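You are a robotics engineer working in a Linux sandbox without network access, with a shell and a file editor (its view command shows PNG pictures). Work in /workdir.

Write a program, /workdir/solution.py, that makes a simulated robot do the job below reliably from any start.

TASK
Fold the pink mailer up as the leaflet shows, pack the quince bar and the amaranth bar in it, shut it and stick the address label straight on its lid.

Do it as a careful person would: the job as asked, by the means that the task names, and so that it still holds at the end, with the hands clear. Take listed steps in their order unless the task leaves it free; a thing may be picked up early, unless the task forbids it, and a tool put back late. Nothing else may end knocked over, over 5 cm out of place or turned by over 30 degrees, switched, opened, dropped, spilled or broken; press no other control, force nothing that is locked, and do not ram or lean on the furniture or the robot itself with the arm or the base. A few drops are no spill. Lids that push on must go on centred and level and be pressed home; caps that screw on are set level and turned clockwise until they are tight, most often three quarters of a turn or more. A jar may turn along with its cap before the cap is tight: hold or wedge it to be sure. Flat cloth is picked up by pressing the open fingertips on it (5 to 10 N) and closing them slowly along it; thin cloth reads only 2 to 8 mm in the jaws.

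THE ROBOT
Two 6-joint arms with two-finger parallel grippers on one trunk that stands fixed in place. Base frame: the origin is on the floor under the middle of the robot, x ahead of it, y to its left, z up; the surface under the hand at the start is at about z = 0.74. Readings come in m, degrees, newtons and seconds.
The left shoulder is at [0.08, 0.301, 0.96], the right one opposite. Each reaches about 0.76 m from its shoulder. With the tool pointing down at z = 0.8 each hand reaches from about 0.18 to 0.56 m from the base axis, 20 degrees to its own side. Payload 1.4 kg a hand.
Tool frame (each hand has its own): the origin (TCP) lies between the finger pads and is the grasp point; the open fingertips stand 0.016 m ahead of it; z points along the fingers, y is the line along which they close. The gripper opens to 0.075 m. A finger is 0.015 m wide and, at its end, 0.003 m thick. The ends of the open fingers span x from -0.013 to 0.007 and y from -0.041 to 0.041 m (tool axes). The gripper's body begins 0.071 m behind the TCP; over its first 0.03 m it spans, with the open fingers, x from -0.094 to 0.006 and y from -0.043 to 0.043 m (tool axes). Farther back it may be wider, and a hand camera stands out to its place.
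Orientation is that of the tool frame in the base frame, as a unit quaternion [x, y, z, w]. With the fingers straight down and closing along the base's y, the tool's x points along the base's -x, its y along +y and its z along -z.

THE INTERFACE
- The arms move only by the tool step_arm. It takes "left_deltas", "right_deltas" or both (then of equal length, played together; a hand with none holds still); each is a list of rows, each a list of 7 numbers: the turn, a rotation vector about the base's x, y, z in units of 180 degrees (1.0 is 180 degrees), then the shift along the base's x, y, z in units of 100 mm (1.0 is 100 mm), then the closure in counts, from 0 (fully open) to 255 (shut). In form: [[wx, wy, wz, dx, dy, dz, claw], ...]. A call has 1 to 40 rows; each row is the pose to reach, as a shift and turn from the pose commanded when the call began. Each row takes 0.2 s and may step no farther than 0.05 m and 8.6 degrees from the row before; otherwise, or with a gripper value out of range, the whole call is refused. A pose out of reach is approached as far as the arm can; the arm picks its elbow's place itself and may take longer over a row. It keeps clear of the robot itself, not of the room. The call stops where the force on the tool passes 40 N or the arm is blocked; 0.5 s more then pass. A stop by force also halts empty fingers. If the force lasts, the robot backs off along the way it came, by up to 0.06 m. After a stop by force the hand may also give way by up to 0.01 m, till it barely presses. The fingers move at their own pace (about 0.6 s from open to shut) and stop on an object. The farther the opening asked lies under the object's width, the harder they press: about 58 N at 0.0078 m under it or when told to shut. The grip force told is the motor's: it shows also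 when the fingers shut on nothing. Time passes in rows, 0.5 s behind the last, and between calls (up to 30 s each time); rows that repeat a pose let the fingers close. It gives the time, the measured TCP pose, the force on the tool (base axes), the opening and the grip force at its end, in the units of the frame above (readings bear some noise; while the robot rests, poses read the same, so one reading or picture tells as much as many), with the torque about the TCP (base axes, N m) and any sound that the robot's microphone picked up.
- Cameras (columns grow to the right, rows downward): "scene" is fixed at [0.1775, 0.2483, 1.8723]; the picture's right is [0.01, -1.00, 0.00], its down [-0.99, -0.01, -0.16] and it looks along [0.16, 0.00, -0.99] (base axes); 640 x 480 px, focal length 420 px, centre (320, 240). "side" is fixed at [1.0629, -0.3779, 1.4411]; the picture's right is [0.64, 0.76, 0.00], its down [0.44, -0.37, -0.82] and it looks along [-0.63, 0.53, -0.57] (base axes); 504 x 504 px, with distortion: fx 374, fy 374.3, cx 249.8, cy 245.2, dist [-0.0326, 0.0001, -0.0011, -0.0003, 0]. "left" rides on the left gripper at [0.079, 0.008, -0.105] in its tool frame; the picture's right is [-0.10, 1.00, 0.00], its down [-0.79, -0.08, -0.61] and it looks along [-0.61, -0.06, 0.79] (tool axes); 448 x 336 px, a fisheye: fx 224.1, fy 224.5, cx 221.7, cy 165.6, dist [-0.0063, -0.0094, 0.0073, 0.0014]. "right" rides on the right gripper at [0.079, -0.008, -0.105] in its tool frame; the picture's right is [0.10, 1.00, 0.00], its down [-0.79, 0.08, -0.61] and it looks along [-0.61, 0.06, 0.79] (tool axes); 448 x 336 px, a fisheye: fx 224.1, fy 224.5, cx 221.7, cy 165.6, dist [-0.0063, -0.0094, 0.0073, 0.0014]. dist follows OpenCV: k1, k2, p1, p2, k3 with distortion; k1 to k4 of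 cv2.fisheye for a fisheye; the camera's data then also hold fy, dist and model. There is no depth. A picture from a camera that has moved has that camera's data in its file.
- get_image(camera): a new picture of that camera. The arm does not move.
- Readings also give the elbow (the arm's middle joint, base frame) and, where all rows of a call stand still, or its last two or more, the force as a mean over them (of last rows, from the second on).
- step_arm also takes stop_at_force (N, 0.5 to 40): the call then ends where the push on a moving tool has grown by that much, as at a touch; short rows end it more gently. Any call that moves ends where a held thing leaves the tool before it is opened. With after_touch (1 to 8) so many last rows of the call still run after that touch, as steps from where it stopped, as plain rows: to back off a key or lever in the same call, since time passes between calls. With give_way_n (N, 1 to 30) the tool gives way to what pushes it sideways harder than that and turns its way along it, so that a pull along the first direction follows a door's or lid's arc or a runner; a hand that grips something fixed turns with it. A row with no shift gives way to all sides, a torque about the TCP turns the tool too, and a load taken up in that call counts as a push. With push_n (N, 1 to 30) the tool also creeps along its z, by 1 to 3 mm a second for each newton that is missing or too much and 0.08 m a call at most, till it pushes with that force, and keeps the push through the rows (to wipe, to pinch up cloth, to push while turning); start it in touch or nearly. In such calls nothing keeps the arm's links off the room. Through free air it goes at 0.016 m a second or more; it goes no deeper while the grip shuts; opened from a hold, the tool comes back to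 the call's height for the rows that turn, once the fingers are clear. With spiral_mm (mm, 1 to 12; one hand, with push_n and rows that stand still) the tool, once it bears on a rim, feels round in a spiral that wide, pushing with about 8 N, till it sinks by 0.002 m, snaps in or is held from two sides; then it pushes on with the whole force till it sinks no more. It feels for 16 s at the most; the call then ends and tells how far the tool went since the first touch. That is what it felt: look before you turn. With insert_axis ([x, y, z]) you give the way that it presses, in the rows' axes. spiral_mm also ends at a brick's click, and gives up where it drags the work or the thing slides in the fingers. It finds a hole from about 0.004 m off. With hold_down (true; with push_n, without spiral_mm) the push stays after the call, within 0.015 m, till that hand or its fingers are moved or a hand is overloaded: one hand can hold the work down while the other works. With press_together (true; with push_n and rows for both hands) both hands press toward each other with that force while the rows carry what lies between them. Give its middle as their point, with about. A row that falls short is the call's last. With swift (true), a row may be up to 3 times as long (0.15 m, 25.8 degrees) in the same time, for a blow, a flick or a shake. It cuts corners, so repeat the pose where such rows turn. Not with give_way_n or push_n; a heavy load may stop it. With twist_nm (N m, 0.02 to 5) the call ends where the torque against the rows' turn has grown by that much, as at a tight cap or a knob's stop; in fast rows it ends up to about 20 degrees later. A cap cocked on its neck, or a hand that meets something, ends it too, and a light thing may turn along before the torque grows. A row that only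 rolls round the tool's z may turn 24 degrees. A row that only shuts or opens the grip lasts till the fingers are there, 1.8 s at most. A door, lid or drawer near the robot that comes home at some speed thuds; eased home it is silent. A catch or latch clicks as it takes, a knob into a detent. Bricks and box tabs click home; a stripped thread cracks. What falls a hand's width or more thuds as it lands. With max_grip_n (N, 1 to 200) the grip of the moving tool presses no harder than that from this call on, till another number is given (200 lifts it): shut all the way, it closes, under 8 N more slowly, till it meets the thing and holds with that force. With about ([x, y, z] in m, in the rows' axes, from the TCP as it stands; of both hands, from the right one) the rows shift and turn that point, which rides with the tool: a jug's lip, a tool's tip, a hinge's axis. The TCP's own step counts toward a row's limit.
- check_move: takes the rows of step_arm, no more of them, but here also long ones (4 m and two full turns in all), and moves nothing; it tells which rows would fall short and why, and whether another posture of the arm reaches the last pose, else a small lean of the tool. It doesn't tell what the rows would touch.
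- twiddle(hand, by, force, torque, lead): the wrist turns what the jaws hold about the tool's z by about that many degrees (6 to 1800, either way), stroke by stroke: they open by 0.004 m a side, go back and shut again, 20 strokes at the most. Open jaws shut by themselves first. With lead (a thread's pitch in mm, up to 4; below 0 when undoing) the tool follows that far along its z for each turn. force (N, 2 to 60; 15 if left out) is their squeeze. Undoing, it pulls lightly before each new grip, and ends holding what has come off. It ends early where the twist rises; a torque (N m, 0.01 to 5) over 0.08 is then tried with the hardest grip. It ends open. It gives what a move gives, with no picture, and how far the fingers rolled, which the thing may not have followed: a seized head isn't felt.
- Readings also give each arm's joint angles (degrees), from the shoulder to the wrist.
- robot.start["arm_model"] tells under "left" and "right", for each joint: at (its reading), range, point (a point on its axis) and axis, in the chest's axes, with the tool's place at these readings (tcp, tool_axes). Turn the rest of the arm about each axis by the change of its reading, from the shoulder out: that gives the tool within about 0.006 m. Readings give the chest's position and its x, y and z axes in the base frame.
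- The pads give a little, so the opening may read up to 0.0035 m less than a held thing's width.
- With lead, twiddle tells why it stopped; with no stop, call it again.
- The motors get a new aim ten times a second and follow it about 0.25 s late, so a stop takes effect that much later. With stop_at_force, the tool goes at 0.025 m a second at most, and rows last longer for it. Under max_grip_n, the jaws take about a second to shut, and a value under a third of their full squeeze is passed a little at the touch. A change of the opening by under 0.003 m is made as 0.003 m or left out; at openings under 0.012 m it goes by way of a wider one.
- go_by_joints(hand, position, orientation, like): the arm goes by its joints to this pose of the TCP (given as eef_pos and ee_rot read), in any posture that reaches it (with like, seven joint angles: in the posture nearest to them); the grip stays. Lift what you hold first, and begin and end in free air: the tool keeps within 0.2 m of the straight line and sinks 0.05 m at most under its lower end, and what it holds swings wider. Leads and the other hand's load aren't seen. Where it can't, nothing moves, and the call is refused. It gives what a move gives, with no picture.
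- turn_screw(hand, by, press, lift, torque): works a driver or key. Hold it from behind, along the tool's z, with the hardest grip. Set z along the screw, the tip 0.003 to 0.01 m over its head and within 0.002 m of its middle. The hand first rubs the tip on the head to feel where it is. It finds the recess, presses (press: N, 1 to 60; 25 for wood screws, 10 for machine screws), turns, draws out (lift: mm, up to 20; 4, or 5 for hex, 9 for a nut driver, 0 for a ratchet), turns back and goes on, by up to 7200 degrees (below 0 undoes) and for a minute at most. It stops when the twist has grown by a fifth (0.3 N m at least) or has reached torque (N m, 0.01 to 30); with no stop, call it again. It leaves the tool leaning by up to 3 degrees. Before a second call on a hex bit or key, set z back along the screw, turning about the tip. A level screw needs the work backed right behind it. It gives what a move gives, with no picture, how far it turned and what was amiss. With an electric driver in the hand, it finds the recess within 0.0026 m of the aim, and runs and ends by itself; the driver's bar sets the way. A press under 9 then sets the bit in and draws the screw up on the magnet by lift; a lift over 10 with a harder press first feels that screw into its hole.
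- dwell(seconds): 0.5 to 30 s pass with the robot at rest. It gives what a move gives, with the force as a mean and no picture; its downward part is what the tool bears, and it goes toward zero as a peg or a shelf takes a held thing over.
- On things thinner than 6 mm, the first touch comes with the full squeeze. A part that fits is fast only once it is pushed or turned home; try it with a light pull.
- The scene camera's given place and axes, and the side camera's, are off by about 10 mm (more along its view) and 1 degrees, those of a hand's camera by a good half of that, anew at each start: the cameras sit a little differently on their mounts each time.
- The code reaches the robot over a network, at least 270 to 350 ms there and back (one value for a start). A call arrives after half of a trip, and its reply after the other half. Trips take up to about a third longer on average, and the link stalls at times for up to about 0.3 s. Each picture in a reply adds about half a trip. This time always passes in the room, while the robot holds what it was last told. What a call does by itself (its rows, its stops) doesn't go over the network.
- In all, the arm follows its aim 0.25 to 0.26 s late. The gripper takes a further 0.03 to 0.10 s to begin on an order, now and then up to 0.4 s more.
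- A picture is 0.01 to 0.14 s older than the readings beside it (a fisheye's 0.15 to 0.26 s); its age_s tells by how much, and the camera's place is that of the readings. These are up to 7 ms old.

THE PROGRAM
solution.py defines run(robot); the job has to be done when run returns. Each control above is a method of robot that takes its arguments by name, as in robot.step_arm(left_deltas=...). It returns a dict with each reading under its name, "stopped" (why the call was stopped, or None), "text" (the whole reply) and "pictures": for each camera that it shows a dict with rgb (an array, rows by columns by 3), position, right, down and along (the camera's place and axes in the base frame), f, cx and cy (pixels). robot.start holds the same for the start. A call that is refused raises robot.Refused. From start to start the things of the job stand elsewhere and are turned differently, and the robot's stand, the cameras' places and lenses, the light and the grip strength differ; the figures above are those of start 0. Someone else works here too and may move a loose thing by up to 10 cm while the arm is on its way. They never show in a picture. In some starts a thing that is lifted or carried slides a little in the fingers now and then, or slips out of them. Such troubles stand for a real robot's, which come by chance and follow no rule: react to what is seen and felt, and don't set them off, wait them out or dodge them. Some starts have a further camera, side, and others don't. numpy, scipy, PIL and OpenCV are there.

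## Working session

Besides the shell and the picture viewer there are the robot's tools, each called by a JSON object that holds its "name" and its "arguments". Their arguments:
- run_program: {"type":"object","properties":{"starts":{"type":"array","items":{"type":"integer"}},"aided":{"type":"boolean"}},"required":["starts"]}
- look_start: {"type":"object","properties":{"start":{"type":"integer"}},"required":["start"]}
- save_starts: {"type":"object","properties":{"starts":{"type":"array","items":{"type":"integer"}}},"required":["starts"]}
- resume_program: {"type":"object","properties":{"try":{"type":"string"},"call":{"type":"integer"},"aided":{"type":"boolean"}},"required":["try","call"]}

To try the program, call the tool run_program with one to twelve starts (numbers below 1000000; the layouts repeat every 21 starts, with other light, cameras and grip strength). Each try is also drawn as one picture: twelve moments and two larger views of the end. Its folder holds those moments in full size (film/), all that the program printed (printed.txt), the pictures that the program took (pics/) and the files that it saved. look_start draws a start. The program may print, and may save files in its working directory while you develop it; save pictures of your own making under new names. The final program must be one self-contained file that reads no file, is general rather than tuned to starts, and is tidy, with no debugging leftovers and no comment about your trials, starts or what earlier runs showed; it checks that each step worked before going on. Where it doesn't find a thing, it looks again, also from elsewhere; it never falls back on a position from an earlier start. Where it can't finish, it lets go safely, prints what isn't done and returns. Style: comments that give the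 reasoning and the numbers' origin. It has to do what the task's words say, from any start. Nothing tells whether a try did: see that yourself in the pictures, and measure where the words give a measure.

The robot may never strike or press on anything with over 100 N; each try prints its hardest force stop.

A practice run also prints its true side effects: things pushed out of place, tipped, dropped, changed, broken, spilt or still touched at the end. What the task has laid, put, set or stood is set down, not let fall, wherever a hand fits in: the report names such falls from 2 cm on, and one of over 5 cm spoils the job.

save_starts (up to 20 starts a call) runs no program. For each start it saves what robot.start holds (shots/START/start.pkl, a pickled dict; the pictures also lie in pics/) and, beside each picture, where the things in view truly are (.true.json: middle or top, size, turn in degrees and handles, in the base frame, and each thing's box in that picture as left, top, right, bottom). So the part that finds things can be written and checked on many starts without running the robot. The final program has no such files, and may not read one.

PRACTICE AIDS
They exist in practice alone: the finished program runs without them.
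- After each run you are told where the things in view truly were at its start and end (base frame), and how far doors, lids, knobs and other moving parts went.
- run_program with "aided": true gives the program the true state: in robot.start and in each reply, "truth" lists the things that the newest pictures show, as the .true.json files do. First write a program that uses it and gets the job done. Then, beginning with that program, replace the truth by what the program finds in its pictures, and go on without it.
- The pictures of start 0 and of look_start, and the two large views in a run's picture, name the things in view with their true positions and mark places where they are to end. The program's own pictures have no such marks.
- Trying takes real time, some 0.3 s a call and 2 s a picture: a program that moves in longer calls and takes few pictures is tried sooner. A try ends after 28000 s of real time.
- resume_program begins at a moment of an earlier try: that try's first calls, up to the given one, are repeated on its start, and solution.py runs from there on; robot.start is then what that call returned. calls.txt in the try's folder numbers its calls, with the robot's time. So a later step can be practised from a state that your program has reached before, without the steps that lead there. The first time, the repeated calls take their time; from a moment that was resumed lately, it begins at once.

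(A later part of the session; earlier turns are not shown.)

```bash
cd /workdir && R=$(ls -d runs/* | tail -1); cut -c1-200 $R/log.txt
```

```text
#106 top l -33,-5,2 e5,-3,-1 r 87,-20,46 e6,-5,-10 Rfear=87 Rwall top=60 Router=85 Rinner=73 Lfear=83 front=68 Rbear=87 Lbear=74 back=61 box off 4,4 yaw -1 tilt 0
   top [85.3, 59.9, 72.8] 67.8 61.3 0.0373 33.6
  stopped: stopped in row 9 (right hand): the held thing left the tool; the commanded pose is now the
#107 over l -24,-3,64 r 87,-21,52 e5,-6,-4 Rwall top=65 box off 0,4 yaw -0 tilt 9
   over [86.5, 64.7, 72.6] 67.5 61.3 0.0319 2.3
#108 in l 47,10,36 e5,-2,1 r 87,-21,52 e6,-6,-5 Rinner=77 box off 1,4 yaw -0 tilt 8
   -45 [86.9, 63.9, 77.2] 67.5 61.3 0.0317 1.1
#109 in l 73,15,25 e9,3,5 r 87,-21,50 e6,-6,-6 Rinner=91 Rwall top=73 Router=89 box off 6,15 yaw -7 tilt 10
   -75 [88.8, 73.1, 90.8] 67.5 61.4 0.0317 0.6
#110 in l 87,17,23 e8,5,6 r 88,-21,50 e7,-6,-6 Rinner=98 box off 12,25 yaw -13 tilt 10
```

```bash
cd /workdir; ls; wc -l *.py; cat lib.py
```

```text
__pycache__
cal_2.pkl
calib.py
cam.py
dry.py
kin.py
lib.py
model.py
mont.py
opt.py
pics
runs
shape.py
shots
solution.py
start0
steps.py
tmp
   75 calib.py
   21 cam.py
   45 dry.py
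   64 kin.py
  188 lib.py
  109 model.py
   14 mont.py
   39 opt.py
   40 shape.py
   18 solution.py
  202 steps.py
  815 total
import numpy as np, cv2, pickle
from kin import *
np.set_printoptions(suppress=True,precision=4,linewidth=200)
def print(*a):
    with open('log.txt','a') as f: f.write(' '.join(map(str,a))+'\n')
HANDS=('left','right')
def tool(az,tilt=0,roll=0):
    """fingers lean by tilt toward azimuth az (deg); camera on the back/low side at roll 0"""
    e=np.array([np.cos(np.radians(az)),np.sin(np.radians(az)),0]);t=np.radians(tilt)
    z=-Z*np.cos(t)+e*np.sin(t); x=-e*np.cos(t)-Z*np.sin(t)
    return frame(z,x)@rot(Z,roll)
def rv(R): return np.degrees(Rot.from_matrix(R).as_rotvec())
class Bot:
    def __init__(s,robot):
        s.r=robot; s.last=robot.start; s.n=0
        if 'left_eef_pos' not in s.last: s.last=robot.dwell(seconds=0.5)
        s.cmd={h:s.pose(h) for h in HANDS}
        s.claw={h:(0 if s.last[h+'_width']>0.07 else 255 if s.last[h+'_gripper_force']>5 else int(255*(1-s.last[h+'_width']/0.075))) for h in HANDS}
    def pose(s,h):
        return np.array(s.last[h+'_eef_pos']),Rot.from_quat(s.last[h+'_ee_rot']).as_matrix()
    def force(s,h): return np.array(s.last.get(h+'_mean force',s.last[h+'_wrist_force']))
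    def rows(s,paths,**kw):
        """paths: hand -> list of (p,R,claw) absolute command poses"""
        n=max(len(v) for v in paths.values())
        for k in range(0,n,40):
            a={};end={}
            for h,v in paths.items():
                v=(v+[v[-1]]*n)[:n][k:k+40]; p0,R0=s.cmd[h]
                a[h+'_deltas']=[[*map(float,rv(R@R0.T)/180),*map(float,(p-p0)*10),int(round(c))] for p,R,c in v]
                end[h]=v[-1]
            s.last=s.r.step_arm(**a,**kw)
            for h in paths:
                s.cmd[h]=end[h][:2]; s.claw[h]=end[h][2]
            pickle.dump([(h,s.cmd[h],s.pose(h),s.last[h+'_wrist_force'],s.last[h+'_torque']) for h in paths],open('data.pkl','ab'))
            odd=[k+': '+str(v) for k,v in s.last.items() if not k.startswith(('left_','right_','chest')) and 'joints allow' not in k and not k.startswith('stop') and k not in ('stopped','text','time','truth','pictures')]
            if odd: print('  note:',str(odd).replace('approached as far as the arm can','')[:170])
            if s.last['stopped'] or 'out of reach' in s.last['text']:
                if s.last['stopped']: print('  stopped:',s.last['stopped'][:90])
                for h in paths: s.cmd[h]=s.pose(h)
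                return False
        return True
    def line(s,h,pts,v=0.1,w=35):
        """pts: list of (p,R,claw) with None=keep"""
        p0,R0=s.cmd[h];c0=s.claw[h];out=[]
        for q in pts:
            q=list(q)+[None]*3
            p=p0 if q[0] is None else np.array(q[0],float);R=R0 if q[1] is None else q[1];c=c0 if q[2] is None else q[2]
            d=rv(R@R0.T)
            n=max(1,int(np.ceil(max(np.linalg.norm(p-p0)/(v*.2),np.linalg.norm(d)/(w*.2),abs(c-c0)/64))))
            for k in range(1,n+1):
                t=k/n; out.append((p0+(p-p0)*t,Rot.from_rotvec(np.radians(d*t)).as_matrix()@R0,c0+(c-c0)*t))
            p0,R0,c0=p,R,c
        return out
    def go(s,h,*pts,v=0.1,w=35,**kw):
        return s.rows({h:s.line(h,pts,v,w)},**kw)
    def go2(s,l,r,v=0.1,w=35,**kw):
        return s.rows({'left':s.line('left',l,v,w),'right':s.line('right',r,v,w)},**kw)
    def show(s,tag='',hands=HANDS):
        for h in hands:
            p,R=s.pose(h)
            print(tag,h[0],'p',p,'err',((p-s.cmd[h][0])*1000).round(1),rv(R@s.cmd[h][1].T).round(1),'F',s.force(h).round(1),'w',s.last[h+'_width'])
    def pic(s,cam,name=None):
        r=s.r.get_image(camera=cam); p=r['pictures'][cam]; s.truth=r.get('truth')
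        if name:
            cv2.imwrite(f'{name}.png',p['rgb'][...,::-1]); pickle.dump((p,{k:v for k,v in s.last.items() if k!='pictures'},s.truth),open(f'{name}.pkl','wb'))
        return p
    def angles(s,tag=''):
        T=s.last.get('truth') or []
        print(tag,{t['name'][12:]:t['now'] for t in T if abs(t.get('now',0))>0.5},[(t['centre'],t['yaw'],t['tilt']) for t in T if t['name']=='pink mailer'])

def az(a): return np.array([np.cos(np.radians(a)),np.sin(np.radians(a)),0])
def lean(a,tilt,cam):
    """fingers lean toward azimuth a by tilt; before leaning the camera stands toward azimuth cam"""
    return rot(np.cross(az(a),Z),tilt)@frame(-Z,az(cam))
def tcp(tip,R,y=0.0):
    return np.array(tip)-R@np.array([0,y,0.016])
class Box:
    def __init__(s,T):
        m=[t for t in T if t['name']=='pink mailer'][0]; i=[t for t in T if t['name']=='pink mailer inside'][0]
        s.c=np.array([*m['centre'][:2],0.74]); s.yaw=m['yaw']
        if (np.array(i['top'])-m['centre'])@az(s.yaw+90)<0: s.yaw+=180
    def __call__(s,x,y,z=0): return s.c+az(s.yaw)*x+az(s.yaw+90)*y+Z*z

from calib import *
TIP=np.array([0.001,0,0.016])
class TBot(Bot):
    """works on fingertip points in true coordinates"""
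    def __init__(s,robot,cal=None):
        s.F={h:np.zeros(3) for h in HANDS}
        super().__init__(robot); s.C=Calib()
        if cal: s.C.arm,s.C.scene,s.st=pickle.load(open(cal,'rb'))
        s.goal={h:s.tip(h) for h in HANDS}
    def tip(s,h):
        p,R=s.C.true(h,s.pose(h)); return p+R@TIP,R
    def B(s,x,y,z=0): return box_pose(s.st)[0]+box_pose(s.st)[1]@np.array([x,y,z])/1000
    def inB(s,p): return (p-box_pose(s.st)[0])@box_pose(s.st)[1]*1000
    def RB(s,a,tilt,cam): return lean(a+s.st['yaw'],tilt,cam+s.st['yaw'])
    def mv(s,left=None,right=None,v=0.1,w=35,**kw):
        paths={};ends={}
        for h,pts in (('left',left),('right',right)):
            if not pts: continue
            keep=s.cmd[h]; s.cmd[h]=s.goal[h]; L=s.line(h,pts,v,w); s.cmd[h]=keep
            ends[h]=L[-1][:2]
            paths[h]=[(*s.C.read(h,(p-R@TIP,R)),c) for p,R,c in L]
            m=min(margin(h,p,R) for p,R,c in paths[h])
            if m<4: print('  low margin',h,round(m))
        ok=s.rows(paths,**kw)
        for h in paths: s.goal[h]=ends[h] if ok else s.tip(h)
        return ok
    def say(s,tag='',hands=HANDS):
        T=s.last.get('truth') or []; m=[t for t in T if t['name']=='pink mailer']
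        out=[]
        for h in hands:
            q=s.inB(s.tip(h)[0]); e=q-s.inB(s.goal[h][0]); F=s.force(h)@box_pose(s.st)[1]; f=lambda v:','.join(str(int(round(x))) for x in v)
            if q[2]<200 and np.hypot(*q[:2])<330: out.append(f"{h[0]} {f(q)}"+(f" e{f(e)}" if abs(e).max()>4.5 else '')+(f" F{f(F)}" if np.linalg.norm(F)>9 and not np.any(s.F[h]) else ''))
        s.seen=getattr(s,'seen',{}); ang=[]
        for t in T:
            k=t['name'][12:].replace('left ','L').replace('right ','R').replace(' wall','').replace('front ear','fear').replace('back ear','bear').replace('lid wing','wing')
            if 'now' in t and abs(t['now']-s.seen.get(k,0))>2.5: s.seen[k]=t['now']; ang.append(f"{k}={t['now']:.0f}")
        snd=[f'{k}:{v}' for k,v in s.last.items() if 'sound' in k or 'hear' in k]; off=''
        if m:
            d=s.inB(np.array(m[0]['centre'])); dy=(m[0]['yaw']-s.st['yaw']+90)%180-90
            if max(abs(d[:2]).max()-1.5,abs(dy),m[0]['tilt'])>2.5: off=f"box off {d[0]:.0f},{d[1]:.0f} yaw {dy:.0f} tilt {m[0]['tilt']}"
        print(f"#{s.ncall}",tag,*out,*ang,*snd,off); pickle.dump((s.st,s.cmd,s.claw,s.goal,s.ncall,s.F),open(f'{s.ncall}.state','wb'))
        if m and getattr(s,'guard',True) and m[0]['tilt']<20 and (abs(d[:2]).max()>18 or abs(dy)>12) and tag!='carried': raise SystemExit
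class Counted:
    def __init__(s,r): s._r=r; s.start=r.start; s.Refused=r.Refused; s.n=0
    def __getattr__(s,k):
        def f(**kw): s.n+=1; return getattr(s._r,k)(**kw)
        return f
TBot.ncall=property(lambda s:getattr(s.r,'n',0))
def sc(a): return np.cos(np.radians(a)),np.sin(np.radians(a))

def fit_state(views,st,free,reaches=(12,8,5,3,3),sd=None):
    """views: [(pic,pose)]; fits the named entries of st to the silhouettes"""
    unit_=np.array([1e-3 if k in 'xy' else 1. for k in free]); x0=np.array([st.get(k,0) for k in free])/unit_; x=x0.copy()
    sd=np.array([30. if k in 'xy' else 20. for k in free])
    S=lambda x:{**st,**dict(zip(free,x*unit_))}
    for reach in reaches:
        obs=[]
        for pic,pose in views:
            nm,loc,n,u=silhouette(pic,pose,S(x)); d=find_edges(pic,u,n,reach); ok=~np.isnan(d)
            obs.append((pic,pose,nm[ok],loc[ok],n[ok],u[ok]+n[ok]*d[ok,None]))
        f=lambda x:np.concatenate([((project(pic,world_points(S(x),nm,loc),pose)-tg)*n).sum(1) for pic,pose,nm,loc,n,tg in obs]+[(x-x0)/sd*reach/6])
        x,r,H=gauss_newton(f,x,reach/6,2)
    return S(x),len(r)-len(x),np.median(abs(r))
def truth_pose(b):
    T=b.truth or []; m=[t for t in T if t['name']=='pink mailer']
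    return (m[0]['centre'][:2],m[0]['yaw'],m[0]['tilt']) if m else None
def relook(b,free=('x','y','yaw'),name=None,reaches=(12,8,5,3,3)):
    pic=b.pic('scene',name); st,n,res=fit_state([(pic,b.C.camera('scene',pic))],b.st,free,reaches); b.st=st
    ang={t['name'][12:].replace('left ','L').replace('right ','R').replace(' wall',''):round(t['now']) for t in b.truth or [] if abs(t.get('now',0))>1}
    print(f'#{b.ncall} look',*[f"{k}={st[k]*(1000 if k in 'xy' else 1):.0f}" for k in free],n,round(res,2),'T',truth_pose(b))
def save(b,name): pickle.dump((b.st,b.cmd,b.claw,b.goal,b.ncall,b.F),open(name+'.state','wb')); print('saved',name,'at call',b.ncall)
def load(b,path): b.st,b.cmd,b.claw,b.goal,b.r.n,b.F=(*pickle.load(open(path,'rb')),b.F)[:6]

STIFF=np.array([220,260,170,14,16,11.])
def loaded(h,p,R,F,at):
    """the pose to command so that the point `at` pushes with F while the tool stays at (p,R)"""
    if not np.any(F): return p,R
    q=ik(h,p,R); A,P,_,_=chain(h,q)
    return chain(h,q+np.degrees(np.cross(A,at-P)@F/STIFF))[2:]
def _mv(s,left=None,right=None,v=0.1,w=40,**kw):
    if not hasattr(s,'F'): s.F={h:np.zeros(3) for h in HANDS}
    paths={};ends={}
    for h,pts in (('left',left),('right',right)):
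        if not pts: continue
        now=(*s.goal[h],s.claw[h],s.F[h]); L=[]
        for q in pts:
            q=[a if b is None else b for a,b in zip(now,list(q)+[None]*3)]; q[0]=np.array(q[0],float); q[3]=np.array(q[3],float)
            d=rv(q[1]@now[1].T)
            n=max(1,int(np.ceil(max(np.linalg.norm(q[0]-now[0])/(v*.2),np.linalg.norm(d)/(w*.2),abs(q[2]-now[2])/64,np.linalg.norm(q[3]-now[3])/3)-1e-6)))
            for t in np.arange(1,n+1)/n:
                p,c,F=[now[i]+(q[i]-now[i])*t for i in (0,2,3)]; R=Rot.from_rotvec(np.radians(d*t)).as_matrix()@now[1]
                L.append((*loaded(h,*s.C.read(h,(p-R@TIP,R)),F,p),c))
            now=q
        ends[h]=now; last=s.cmd[h]; paths[h]=[]
        for p,R,c in L:
            d=rv(R@last[1].T); n=int(max(np.linalg.norm(p-last[0])/.049,np.linalg.norm(d)/8.5))+1
            paths[h]+=[(last[0]+(p-last[0])*t,Rot.from_rotvec(np.radians(d*t)).as_matrix()@last[1],c) for t in np.arange(1,n+1)/n]; last=(p,R)
        M=[margin(h,p,R) for p,R,c in paths[h]]; k=int(np.argmin(M))
        if M[k]<5: q=ik(h,*paths[h][k][:2]); print('  low margin',h,round(M[k]),f'row {k}/{len(M)}',None if q is None else q.round(0))
    ok=s.rows(paths,**kw)
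    for h in paths: s.goal[h]=tuple(ends[h][:2]) if ok else s.tip(h); s.F[h]=ends[h][3]*ok
    return ok
TBot.mv=_mv
TBot.V=lambda s,x,y,z:box_pose(s.st)[1]@np.array([x,y,z],float)
O=np.zeros(3)
```

```bash
cd /workdir; cat steps.py; cat solution.py
```

```text
from lib import *
from shape import *
PARK={"left":(np.array([0.24,0.52,0.95]),tool(50,5)),"right":(np.array([0.24,-0.52,0.95]),tool(-50,5))}
def heading(h,p): return np.degrees(np.arctan2(p[1]-0.3*SIDE[h],p[0]-0.06))
def natural(h,p,least=0,need=12):
    """most upright tool pose that reaches p"""
    for t in range(least,50,3):
        R=tool(heading(h,p),t); q=ik(h,p-R@TIP,R)
        if q is not None and min((q-LIM[:,0]).min(),(LIM[:,1]-q).min())>need and q[2]<150: return R,t
    return None,99
def low(R,opening=0):
    """how far the fingertip point must stand over a surface for the lowest corner to touch it"""
    return -min((R@(np.array([x,y,0.016])-TIP))[2] for x in (-.005,.007) for y in (-.003-opening/2,.003+opening/2))
def park(b,*hands,up=0.06):
    hands=hands or HANDS
    if up: b.mv(**{h:[(b.goal[h][0]+Z*up,)] for h in hands},v=0.15)
    b.mv(**{h:swing(b,h,*PARK[h]) for h in hands},v=0.24,w=42)
def swing(b,h,p,R,claw=None):
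    p0,R0=b.goal[h]; q0,q1=ik(h,p0-R0@TIP,R0),ik(h,p-R@TIP,R); out=[]
    n=int(max(np.linalg.norm(p-p0)/.035,np.linalg.norm(rv(R@R0.T))/6.5))+1
    for t in np.linspace(0,1,n+1)[1:]:
        _,_,c,M=chain(h,q0+(q1-q0)*t); c=c+M@TIP; c[2]=max(c[2],p0[2]+(p[2]-p0[2])*t); out.append((c,M,claw))
    return out
NOOKS=[(( 131.8, 53),( 1, 1)),(( 131.8,-53),( 1,-1)),((-131.8,-53),(-1,-1)),((-131.8, 53),(-1, 1)),((73,213),(1,.75)),((-73,213),(-1,.75))]
PAIRS=[(0,2),(1,3)]
def nook(pose,i,gap):
    p=(np.array(NOOKS[i][0])+gap*np.array(NOOKS[i][1]))/1000
    return np.array([pose[0],pose[1],TABLE])+rot(Z,pose[2])@[*p,0]
def blank_path(st,goal):
    hub=lambda yaw:(rot(Z,yaw)@[0,.045,0])[:2]
    c0=np.array([st['x'],st['y']])+hub(st['yaw']); c1=np.array(goal[:2])+hub(goal[2]); turn=(goal[2]-st['yaw']+180)%360-180
    P=[(c,st['yaw']) for c in np.linspace(c0,c1,int(np.linalg.norm(c1-c0)/.01)+2)]+[(c1,st['yaw']+a) for a in np.linspace(0,turn,int(abs(turn)/4)+2)]
    return [(*(c-hub(a)),a) for c,a in P]
def cage_stroke(b,goal,edge=0.26):
    path=blank_path(b.st,goal); best=None
    for pair in PAIRS:
        for i,j in (pair,pair[::-1]):
            n=0; cost=0; off=[False,False]
            for k,pose in enumerate(path):
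                l,r=nook(pose,i,7),nook(pose,j,7); d=l-r
                if abs(np.degrees(np.arctan2(d[0],d[1])))>72: break
                t=max(natural('left',l)[1],natural('right',r)[1])
                if t>25 or min(l[0],r[0])<0.24: break
                now=[p[0]<edge+0.015 for p in (l,r)]
                if any(o and not w for o,w in zip(off,now)): break
                off=now; n=k+1; cost=max(cost,t)
            if n and (best is None or n-cost/100>best[0]): best=(n-cost/100,n,i,j)
    _,n,i,j=best; path=path[:n]; idx={'left':i,'right':j}; print('stroke',best,np.round(path[-1],3))
    def wp(h,pose,gap,z):
        p=nook(pose,idx[h],gap); R=tool(heading(h,p),tilt[h]); return (p+Z*(z/1000+low(R)),R,255)
    tilt={h:max(natural(h,nook(q,idx[h],18))[1] for q in path) for h in HANDS}
    b.mv(**{h:[wp(h,path[0],18,100),wp(h,path[0],18,8)] for h in HANDS},v=0.15)
    b.mv(**{h:[wp(h,path[0],18,-3)] for h in HANDS},v=0.01); b.say('down')
    b.mv(**{h:[wp(h,q,2,-3) for q in path] for h in HANDS},v=0.06); b.say('moved')
    b.mv(**{h:[wp(h,path[-1],20,-1),wp(h,path[-1],20,15)] for h in HANDS},v=0.04)
    park(b); b.st.update(zip(('x','y','yaw'),path[-1])); relook(b,reaches=(20,20,12,8,5,3,3))
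def hold(b,h,p,R,depth=6):
    b.mv(**{h:swing(b,h,p+Z*0.1,R,255)+[(p+Z*(0.008+low(R)),)]},v=0.2,w=42)
    b.mv(**{h:[(p+Z*(low(R)-depth/1000),)]},v=0.012)
def resync(b,poses):
    for h,(p,R) in poses.items():
        b.goal[h]=(np.array(p),R); b.cmd[h]=b.C.read(h,(p-R@TIP,R))
def arc(hinge,n,r,A,off=(0,0)):
    """box points (mm) on an arc about a hinge point; n: horizontal direction of the flat panel"""
    return [np.array([*hinge,0.])+np.array([*n,0])*(r*sc(a)[0]+off[0])+Z*(r*sc(a)[1]+off[1]) for a in A]
def W(b,pts): return [(b.B(*p),) for p in pts]
def claw_of(mm): return int(round(255*(1-mm/75)))
def pad(R,opening):
    """from the middle of the fingertips to the lower finger's end, on its pad side"""
    return -np.sign(R[2,1])*R[:,1]*opening/2000
def edge_lift(b,h,hinge,n,L,R,opening=0,top=45,pre=14,probe=False):
    z0=low(R,opening/1000)*1000+pad(R,opening)[2]*1000; o=pad(R,opening); half=0 if opening else 3
    W=lambda pts:[(b.B(*p)-o,) for p in pts]; p=lambda d,z:b.B(*(np.array([*hinge,0.])+np.array([*n,0])*d+Z*z))-o
    b.mv(**{h:swing(b,h,p(L+15,60),R,claw_of(opening))+[(p(L+15,z0+7),)]},v=0.2,w=42)
    b.mv(**{h:[(p(L+15,z0-3),)]},v=0.01)
    b.mv(**{h:[(p(L+half-pre,z0-3),)]},v=0.03); b.say('edge',[h])
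    b.mv(**{h:W(arc(hinge,n,L-pre,(1,3,6,10,15),(half,z0)))},v=0.02); b.say('arc',[h])
    if probe: b.mv(**{h:W(arc(hinge,n,L+15,[10],(half,z0)))},v=0.05); return
    b.mv(**{h:W(arc(hinge,n,L-pre,range(20,top+1,5),(half,z0)))},v=0.04); b.say('arc',[h])
    b.mv(**{h:W(arc(hinge,n,L+12,[top,top-15],(half,z0)))},v=0.05); b.say('off',[h])
def angle(b,name):
    m=[t['now'] for t in b.last.get('truth') or [] if t['name']=='pink mailer '+name]
    return m[0] if m else None
def hold(b,h,p,R,N=20):
    b.mv(**{h:swing(b,h,p+Z*0.1,R,255)+[(p+Z*(0.008+low(R)),)]},v=0.2,w=42)
    b.mv(**{h:[(p+Z*(low(R)-.001),),(None,None,None,-Z*N)]},v=0.012)
def probe(b,h,hinge,n,L,R,opening,N,name,A=(4,8,12),down=5,pic=None):
    z0=low(R,opening/1000)*1000+pad(R,opening)[2]*1000; o=pad(R,opening); half=0 if opening else 3
    p=lambda d,z:b.B(*(np.array([*hinge,0.])+np.array([*n,0])*d+Z*z))-o; u=-b.V(*n,0)
    b.mv(**{h:[(p(L+12,18),R,claw_of(opening),O),(p(L+12,z0+4),)]},v=0.08)
    b.mv(**{h:[(p(L+12,z0),),(None,None,None,-Z*down)]},v=0.012)
    b.mv(**{h:[(p(L+half,z0),None,None,-Z*down+u*3),(None,None,None,-Z*down+u*N)]},v=0.03); out=[]
    rd=lambda:f"{(b.inB(b.tip(h)[0]+o)[:2]-hinge)@n-L:.1f},{b.inB(b.tip(h)[0]+o)[2]-z0:.1f} F{(b.force(h)@box_pose(b.st)[1])[:2]@n:.0f},{b.force(h)[2]:.0f}"
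    out.append(rd())
    for a in A:
        c,s=sc(a); b.mv(**{h:[(p(L*c+half,z0+L*s),None,None,N*(u*c-Z*s))]},v=0.02); out.append(rd()+f" a={angle(b,name)}")
    b.mv(**{h:[(None,None,None,O),(p(L+12,max(18,L*s)),)]},v=0.08)
    return ' | '.join(out)
def strut(b,h,hinge,n,L,R,opening,N,A,down=7,v=0.03,back=0.6,wait=0):
    g=[k for k in HANDS if k!=h][0]; F0=b.F[g].copy()
    z0=low(R,opening/1000)*1000+pad(R,opening)[2]*1000; o=pad(R,opening); half=0 if opening else 3
    p=lambda d,z:b.B(*(np.array([*hinge,0.])+np.array([*n,0])*d+Z*z))-o; u=-b.V(*n,0)
    b.mv(**{h:swing(b,h,p(L+14,50),R,claw_of(opening))+[(p(L+14,z0+6),)]},v=0.2)
    b.mv(**{h:[(p(L+14,z0),),(None,None,None,-Z*down)]},v=0.012)
    b.mv(**{h:[(p(L+half,z0),None,None,-Z*down+u*3),(None,None,None,-Z*down+u*N)],g:[(None,None,None,F0-u*N*back)]},v=0.03); b.say('edge')
    for part in A:
        b.mv(**{h:[(p(L*sc(a)[0]+half,z0+L*sc(a)[1]),None,None,N*(u*sc(a)[0]-Z*sc(a)[1])) for a in part]},v=v); b.say('arc')
    if wait: b.last=b.r.dwell(seconds=wait); b.say('wait',[h])
    b.mv(**{h:[(None,None,None,O),(b.goal[h][0]-u*0.035,)],g:[(None,None,None,F0)]},v=0.08); b.say('off')
def unhold(b,h,up=0.05): b.mv(**{h:[(None,None,None,O),(b.goal[h][0]+Z*up,)]},v=0.08)

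def face(H,n,r,a,off=4.5):
    """box point (mm) just off the underside of a panel at angle a; H: hinge point, n: flat direction"""
    c,s=sc(a); return np.array([*H,1.5])+np.array([*n,0])*(r*c+off*s)+Z*(r*s-off*c)
def normal(b,n,a): c,s=sc(a); return b.V(*(-np.array(n)*s),c)
def sweep(b,H,n,r,A,N=4,R=None): return [(b.B(*face(H,n,r,a)),R,None,normal(b,n,a)*N) for a in A]
def felt(b,h,H,n):
    q=b.inB(b.tip(h)[0]); d=(q[:2]-H)@n; z=q[2]-1.5
    return np.degrees(np.arctan2(z,d)+np.arcsin(4.5/np.hypot(d,z)))
def span(a,b,step=8): return np.linspace(a,b,int(abs(b-a)/step)+2)
def overfold(b,h,H,n,r,top,dwell=8):
    aim=top
    for _ in range(3):
        miss=top-felt(b,h,H,n)
        if abs(miss)<2: break
        aim+=np.clip(miss,-8,8); b.mv(**{h:sweep(b,H,n,r,[aim])},v=0.04)
    b.last=b.r.dwell(seconds=dwell); b.say(f'over {felt(b,h,H,n):.0f}')
def on(st,name,x,y,off=4.5):
    """world point just off a panel's outer face at blank coordinates x,y (mm), and the way that folds it"""
    R,t=panel_poses(st)[name]; return R@np.array([x,y,-off])/1000+t,R[:,2]
def mir(s,a,t,c): return (a,t,c) if s>0 else (180-a,t,180-c)
def carry(b,h,goal,x=-35,cam=180):
    """pinch the front wall from above and set the box down at goal"""
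    p=b.B(x,-51.5,42); R=b.RB(0,10,cam); up=-R[:,2]
    b.mv(**{h:swing(b,h,p+up*0.07+Z*0.02,R,claw_of(44))},v=0.2); b.mv(**{h:[(p+up*0.04,),(p,),(None,None,255),(None,)]},v=0.08); b.say('pinch',[h]); print(b.last[h+'_width'])
    rel=compose(inverse(box_pose(b.st)),(p,R)); now=np.array([b.st[k] for k in ('x','y','yaw')]); d=np.array(goal)-now; d[2]=(d[2]+180)%360-180
    P=[compose(box_pose(dict(zip(('x','y','yaw'),now+d*t))),rel) for t in np.linspace(0,1,9)]
    b.mv(**{h:[(p+Z*0.006,R) for p,R in P]+[P[-1]]},v=0.08,w=30); b.say('carried',[h])
    b.st.update(zip(('x','y','yaw'),now+d)); p,R=P[-1]
    b.mv(**{h:[(None,None,claw_of(44)),(None,),(p-R[:,2]*0.08,)]},v=0.08)
def upright(b,s,lam): return rot(b.V(0,s,0),lam)@b.RB(90,20,270)
def brace(b,s,**other):
    g=HANDS[s<0]
    b.mv(**{g:swing(b,g,b.B(-55*s,-45,130),upright(b,-s,10),255)+[(b.B(-38*s,-5,14),)]},**other,v=0.2)
    b.mv(**{g:[(b.B(-36*s,-2,3),),(None,None,None,-Z*14)]},v=0.03); b.say('held')
def unbrace(b,s): b.mv(**{HANDS[s<0]:[(None,None,None,O),(b.B(-55*s,-45,130),)]},v=0.15)
def ears(b,s):
    h=HANDS[s>0]; B=lambda x,y,z:b.B(s*x,y,z); att=lambda *a:b.RB(*mir(s,*a)); S='R' if s>0 else 'L'
    brace(b,s,**{h:swing(b,h,B(170,-92,100),att(180,48,270),255)})
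    for name,sg in (('fear'+S,-1),('bear'+S,1)):
        def wp(a,off=4.5,N=3):
            p,n=on({**b.st,name:a},name,s*121,sg*72,off); az_=180-30*np.clip(a/110,0,1)
            return (p,att(az_,48,az_+90),None,n*N)
        p,R,_,_=wp(0,26)
        b.mv(**{h:([(B(190,-20,60),),(B(180,92,60),R)] if sg>0 else [])+[(p-R[:,2]*0.04,R),(p,)]},v=0.15)
        b.mv(**{h:[wp(a) for a in span(0,132,12)]},v=0.08); b.say(name)
        b.last=b.r.dwell(seconds=5)
        p,R,_,_=wp(60,10)
        b.mv(**{h:[wp(a,N=0) for a in span(132,70,15)]+[(p,),(p-R[:,2]*0.05,)]},v=0.1); b.say('off',[h]); b.st[name]=76
    unbrace(b,s)
def walls(b):
    B=b.B
    hold(b,'left',B(25,75,3),b.RB(-75,25,180),17); b.say('hold')
    strut(b,'right',(30,51.5),(0,-1),167,b.RB(90,6,180),60,10,[(1,*range(4,53,4))],v=.12,down=9,wait=2)
    b.mv(right=[(B(30,-160,70),),(B(30,-160,18),b.RB(86,45,180),255),(B(30,-88,18),)],v=0.1); b.say('prop')
    unhold(b,'left',0.08)
    b.mv(left=[(B(45,12,85),b.RB(-70,25,180))]); b.mv(left=[(B(45,12,3),),(None,None,None,-Z*16)],v=0.04); b.say('base')
    F=((30,-51.5),(0,-1)); K=((0,51.5),(0,1))
    b.mv(right=sweep(b,*F,50,span(25,48)),v=0.08); b.say('front')
    b.mv(right=sweep(b,*F,50,span(48,20),0)+[(B(30,-140,20),),(B(30,-140,70),),(B(-40,-85,70),b.RB(80,47,170)),(B(-40,-36,14),)],v=0.12)
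    b.mv(right=[(B(-40,-32,5),),(None,None,None,-Z*17)],v=0.03); b.say('held')
    b.mv(left=[(None,None,None,O),(B(30,50,110),),(B(10,150,160),),(B(0,320,140),b.RB(-55,62,205)),(B(0,300,45),b.RB(-68,66,195))],v=0.2)
    b.st.update(front=22,back=18); relook(b,('x','y','yaw','front','back'),'V')
    b.mv(left=[(B(0,250,45),)]+[p for a,r in ((20,205),(28,195),(40,160),(52,135),(58,95),(64,52)) for p in sweep(b,*K,r,[a],200/r)],v=0.1); b.say('spiral')
    b.mv(left=sweep(b,*K,52,span(68,85))+sweep(b,*K,52,[92],R=b.RB(-76,55,192))+sweep(b,*K,52,[100],R=b.RB(-85,42,190))+sweep(b,*K,52,span(108,135)),v=0.08); b.say('back')
    overfold(b,'left',*K,52,138)
    b.mv(left=sweep(b,*K,52,span(135,100),0)+sweep(b,*K,52,[80],0,R=b.RB(-76,55,192))+[(B(10,130,45),),(B(10,160,80),)],v=0.1); b.say('off')
    b.st.update(back=78); unhold(b,'right',0.06); RH=b.RB(-40,6,180)
    b.mv(right=[(B(40,-150,70),b.RB(88,48,170)),(B(40,-150,14),)],left=[(B(-40,170,180),b.RB(-50,40,170)),(B(-60,110,255),b.RB(-35,30,160)),(B(-40,10,255),),(B(-25,0,130),RH),(B(-25,22,14),)],v=0.15)
    b.mv(left=[(B(-25,24,3),),(None,None,None,-Z*16)],v=0.03); b.say('held')
    F=((35,-51.5),(0,-1))
    b.mv(right=[(B(35,-100,14),)]+sweep(b,*F,48,span(25,133)),v=0.08); b.say('front')
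    overfold(b,'right',*F,48,135)
    b.mv(right=sweep(b,*F,48,span(133,70),0)+[(B(35,-110,50),),(B(35,-130,90),)],v=0.1)
    unhold(b,'left',0.1); b.st.update(front=80); b.mv(left=[(B(-40,0,170),b.RB(-35,15,170)),(B(-50,0,255),b.RB(-35,30,160)),(B(-80,140,255),)],v=0.15); park(b,up=0)
def side(b,s):
    h=HANDS[s>0]; B=lambda x,y,z:b.B(s*x,y,z); att=lambda *a:b.RB(*mir(s,*a)); y=-18
    brace(b,s)
    for N in (10,12,12):
        strut(b,h,(s*88.3,-25),(s,0),139.5,att(180,6,270),60,N,[(1,*range(4,53,4))],v=.12,down=8)
        a=angle(b,('right' if s>0 else 'left')+' outer wall')
        if a is None or a>9: break
    else: raise SystemExit
    b.mv(**{h:[(B(250,y,70),),(B(250,y,22),upright(b,s,45),255),(B(200,y,22),)]},v=0.12); b.say('under')
    b.mv(**{h:sweep(b,(s*88.3,y),(s,0),113,span(20,88),2)},v=0.1); b.say('up')
    def wp(beta,r,lam,w,N=4):
        c,n=sc(beta); lead=np.array([86-r*c+3*n,y,69+r*n+3*c]); mid=lead+(w/2)*np.array([sc(lam)[0],0,-sc(lam)[1]])
        return (B(*mid),upright(b,s,lam),claw_of(w),b.V(-s*n,0,-c)*N)
    for part in ([(80,45,45,0),(60,45,45,25),(40,44,45,52),(20,42,45,66)],[(0,42,32,58),(-15,42,24,52),(-30,42,15,46)],[(-45,40,8,36),(-60,36,0,24)]):
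        b.mv(**{h:[wp(*q) for q in part]},v=0.05); b.say('roll')
def tri(b,tag):
    print('  ',tag,[angle(b,'right '+k) for k in ('outer wall','wall top','inner wall')],angle(b,'front wall'),angle(b,'back wall'),b.last['right_width'],b.last['right_gripper_force'])
import sys; sys.path.insert(0,'/workdir')
from steps import *
POSE=('x','y','yaw','front','back','lid')
def run(robot):
    b=TBot(Counted(robot),'/workdir/cal_2.pkl'); B=b.B; s=1
    load(b,'/workdir/runs/031_start2/105.state'); b.st['y']-=0.002; y=-15
    def wp(beta,r,lam,w,N=4):
        c,n=sc(beta); lead=np.array([84-r*c+2*n,y,70+r*n+2*c]); mid=lead+(w/2)*np.array([sc(lam)[0],0,-sc(lam)[1]])
        return (B(*mid),upright(b,s,lam),claw_of(w),b.V(-s*n,0,-c)*N)
    b.mv(right=[wp(5,34,48,60,5),wp(-5,22,52,46,8),wp(-10,12,55,33,12)],v=0.04); b.say('top'); tri(b,'top')
    RL=upright(b,-1,35)
    b.mv(left=[(None,None,None,O),(B(-30,-5,60),),(B(0,8,95),RL),(B(28,12,88),)],v=0.1); b.say('over'); tri(b,'over')
    def ip(beta,r=52,N=4): c,n=sc(beta); return (B(82-r*c+4.5*n,12,69+r*n+4.5*c),None,None,b.V(-n,0,-c)*N)
    for A in ((0,-15,-30,-45),(-60,-75),(-85,-92)):
        b.mv(left=[ip(a) for a in A],v=0.05); b.say('in'); tri(b,A[-1])
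    b.mv(left=[ip(-92,N=8)],v=0.05); b.say('in'); tri(b,'8N')
    for N in (18,24): b.mv(right=[wp(-10,12,55,33,N)[:3]+(-Z*N,)],v=0.04); b.say('top'); tri(b,N)
    b.mv(left=[ip(-92,N=0),ip(-60,N=0)],v=0.05); b.say('off'); tri(b,'off')
```

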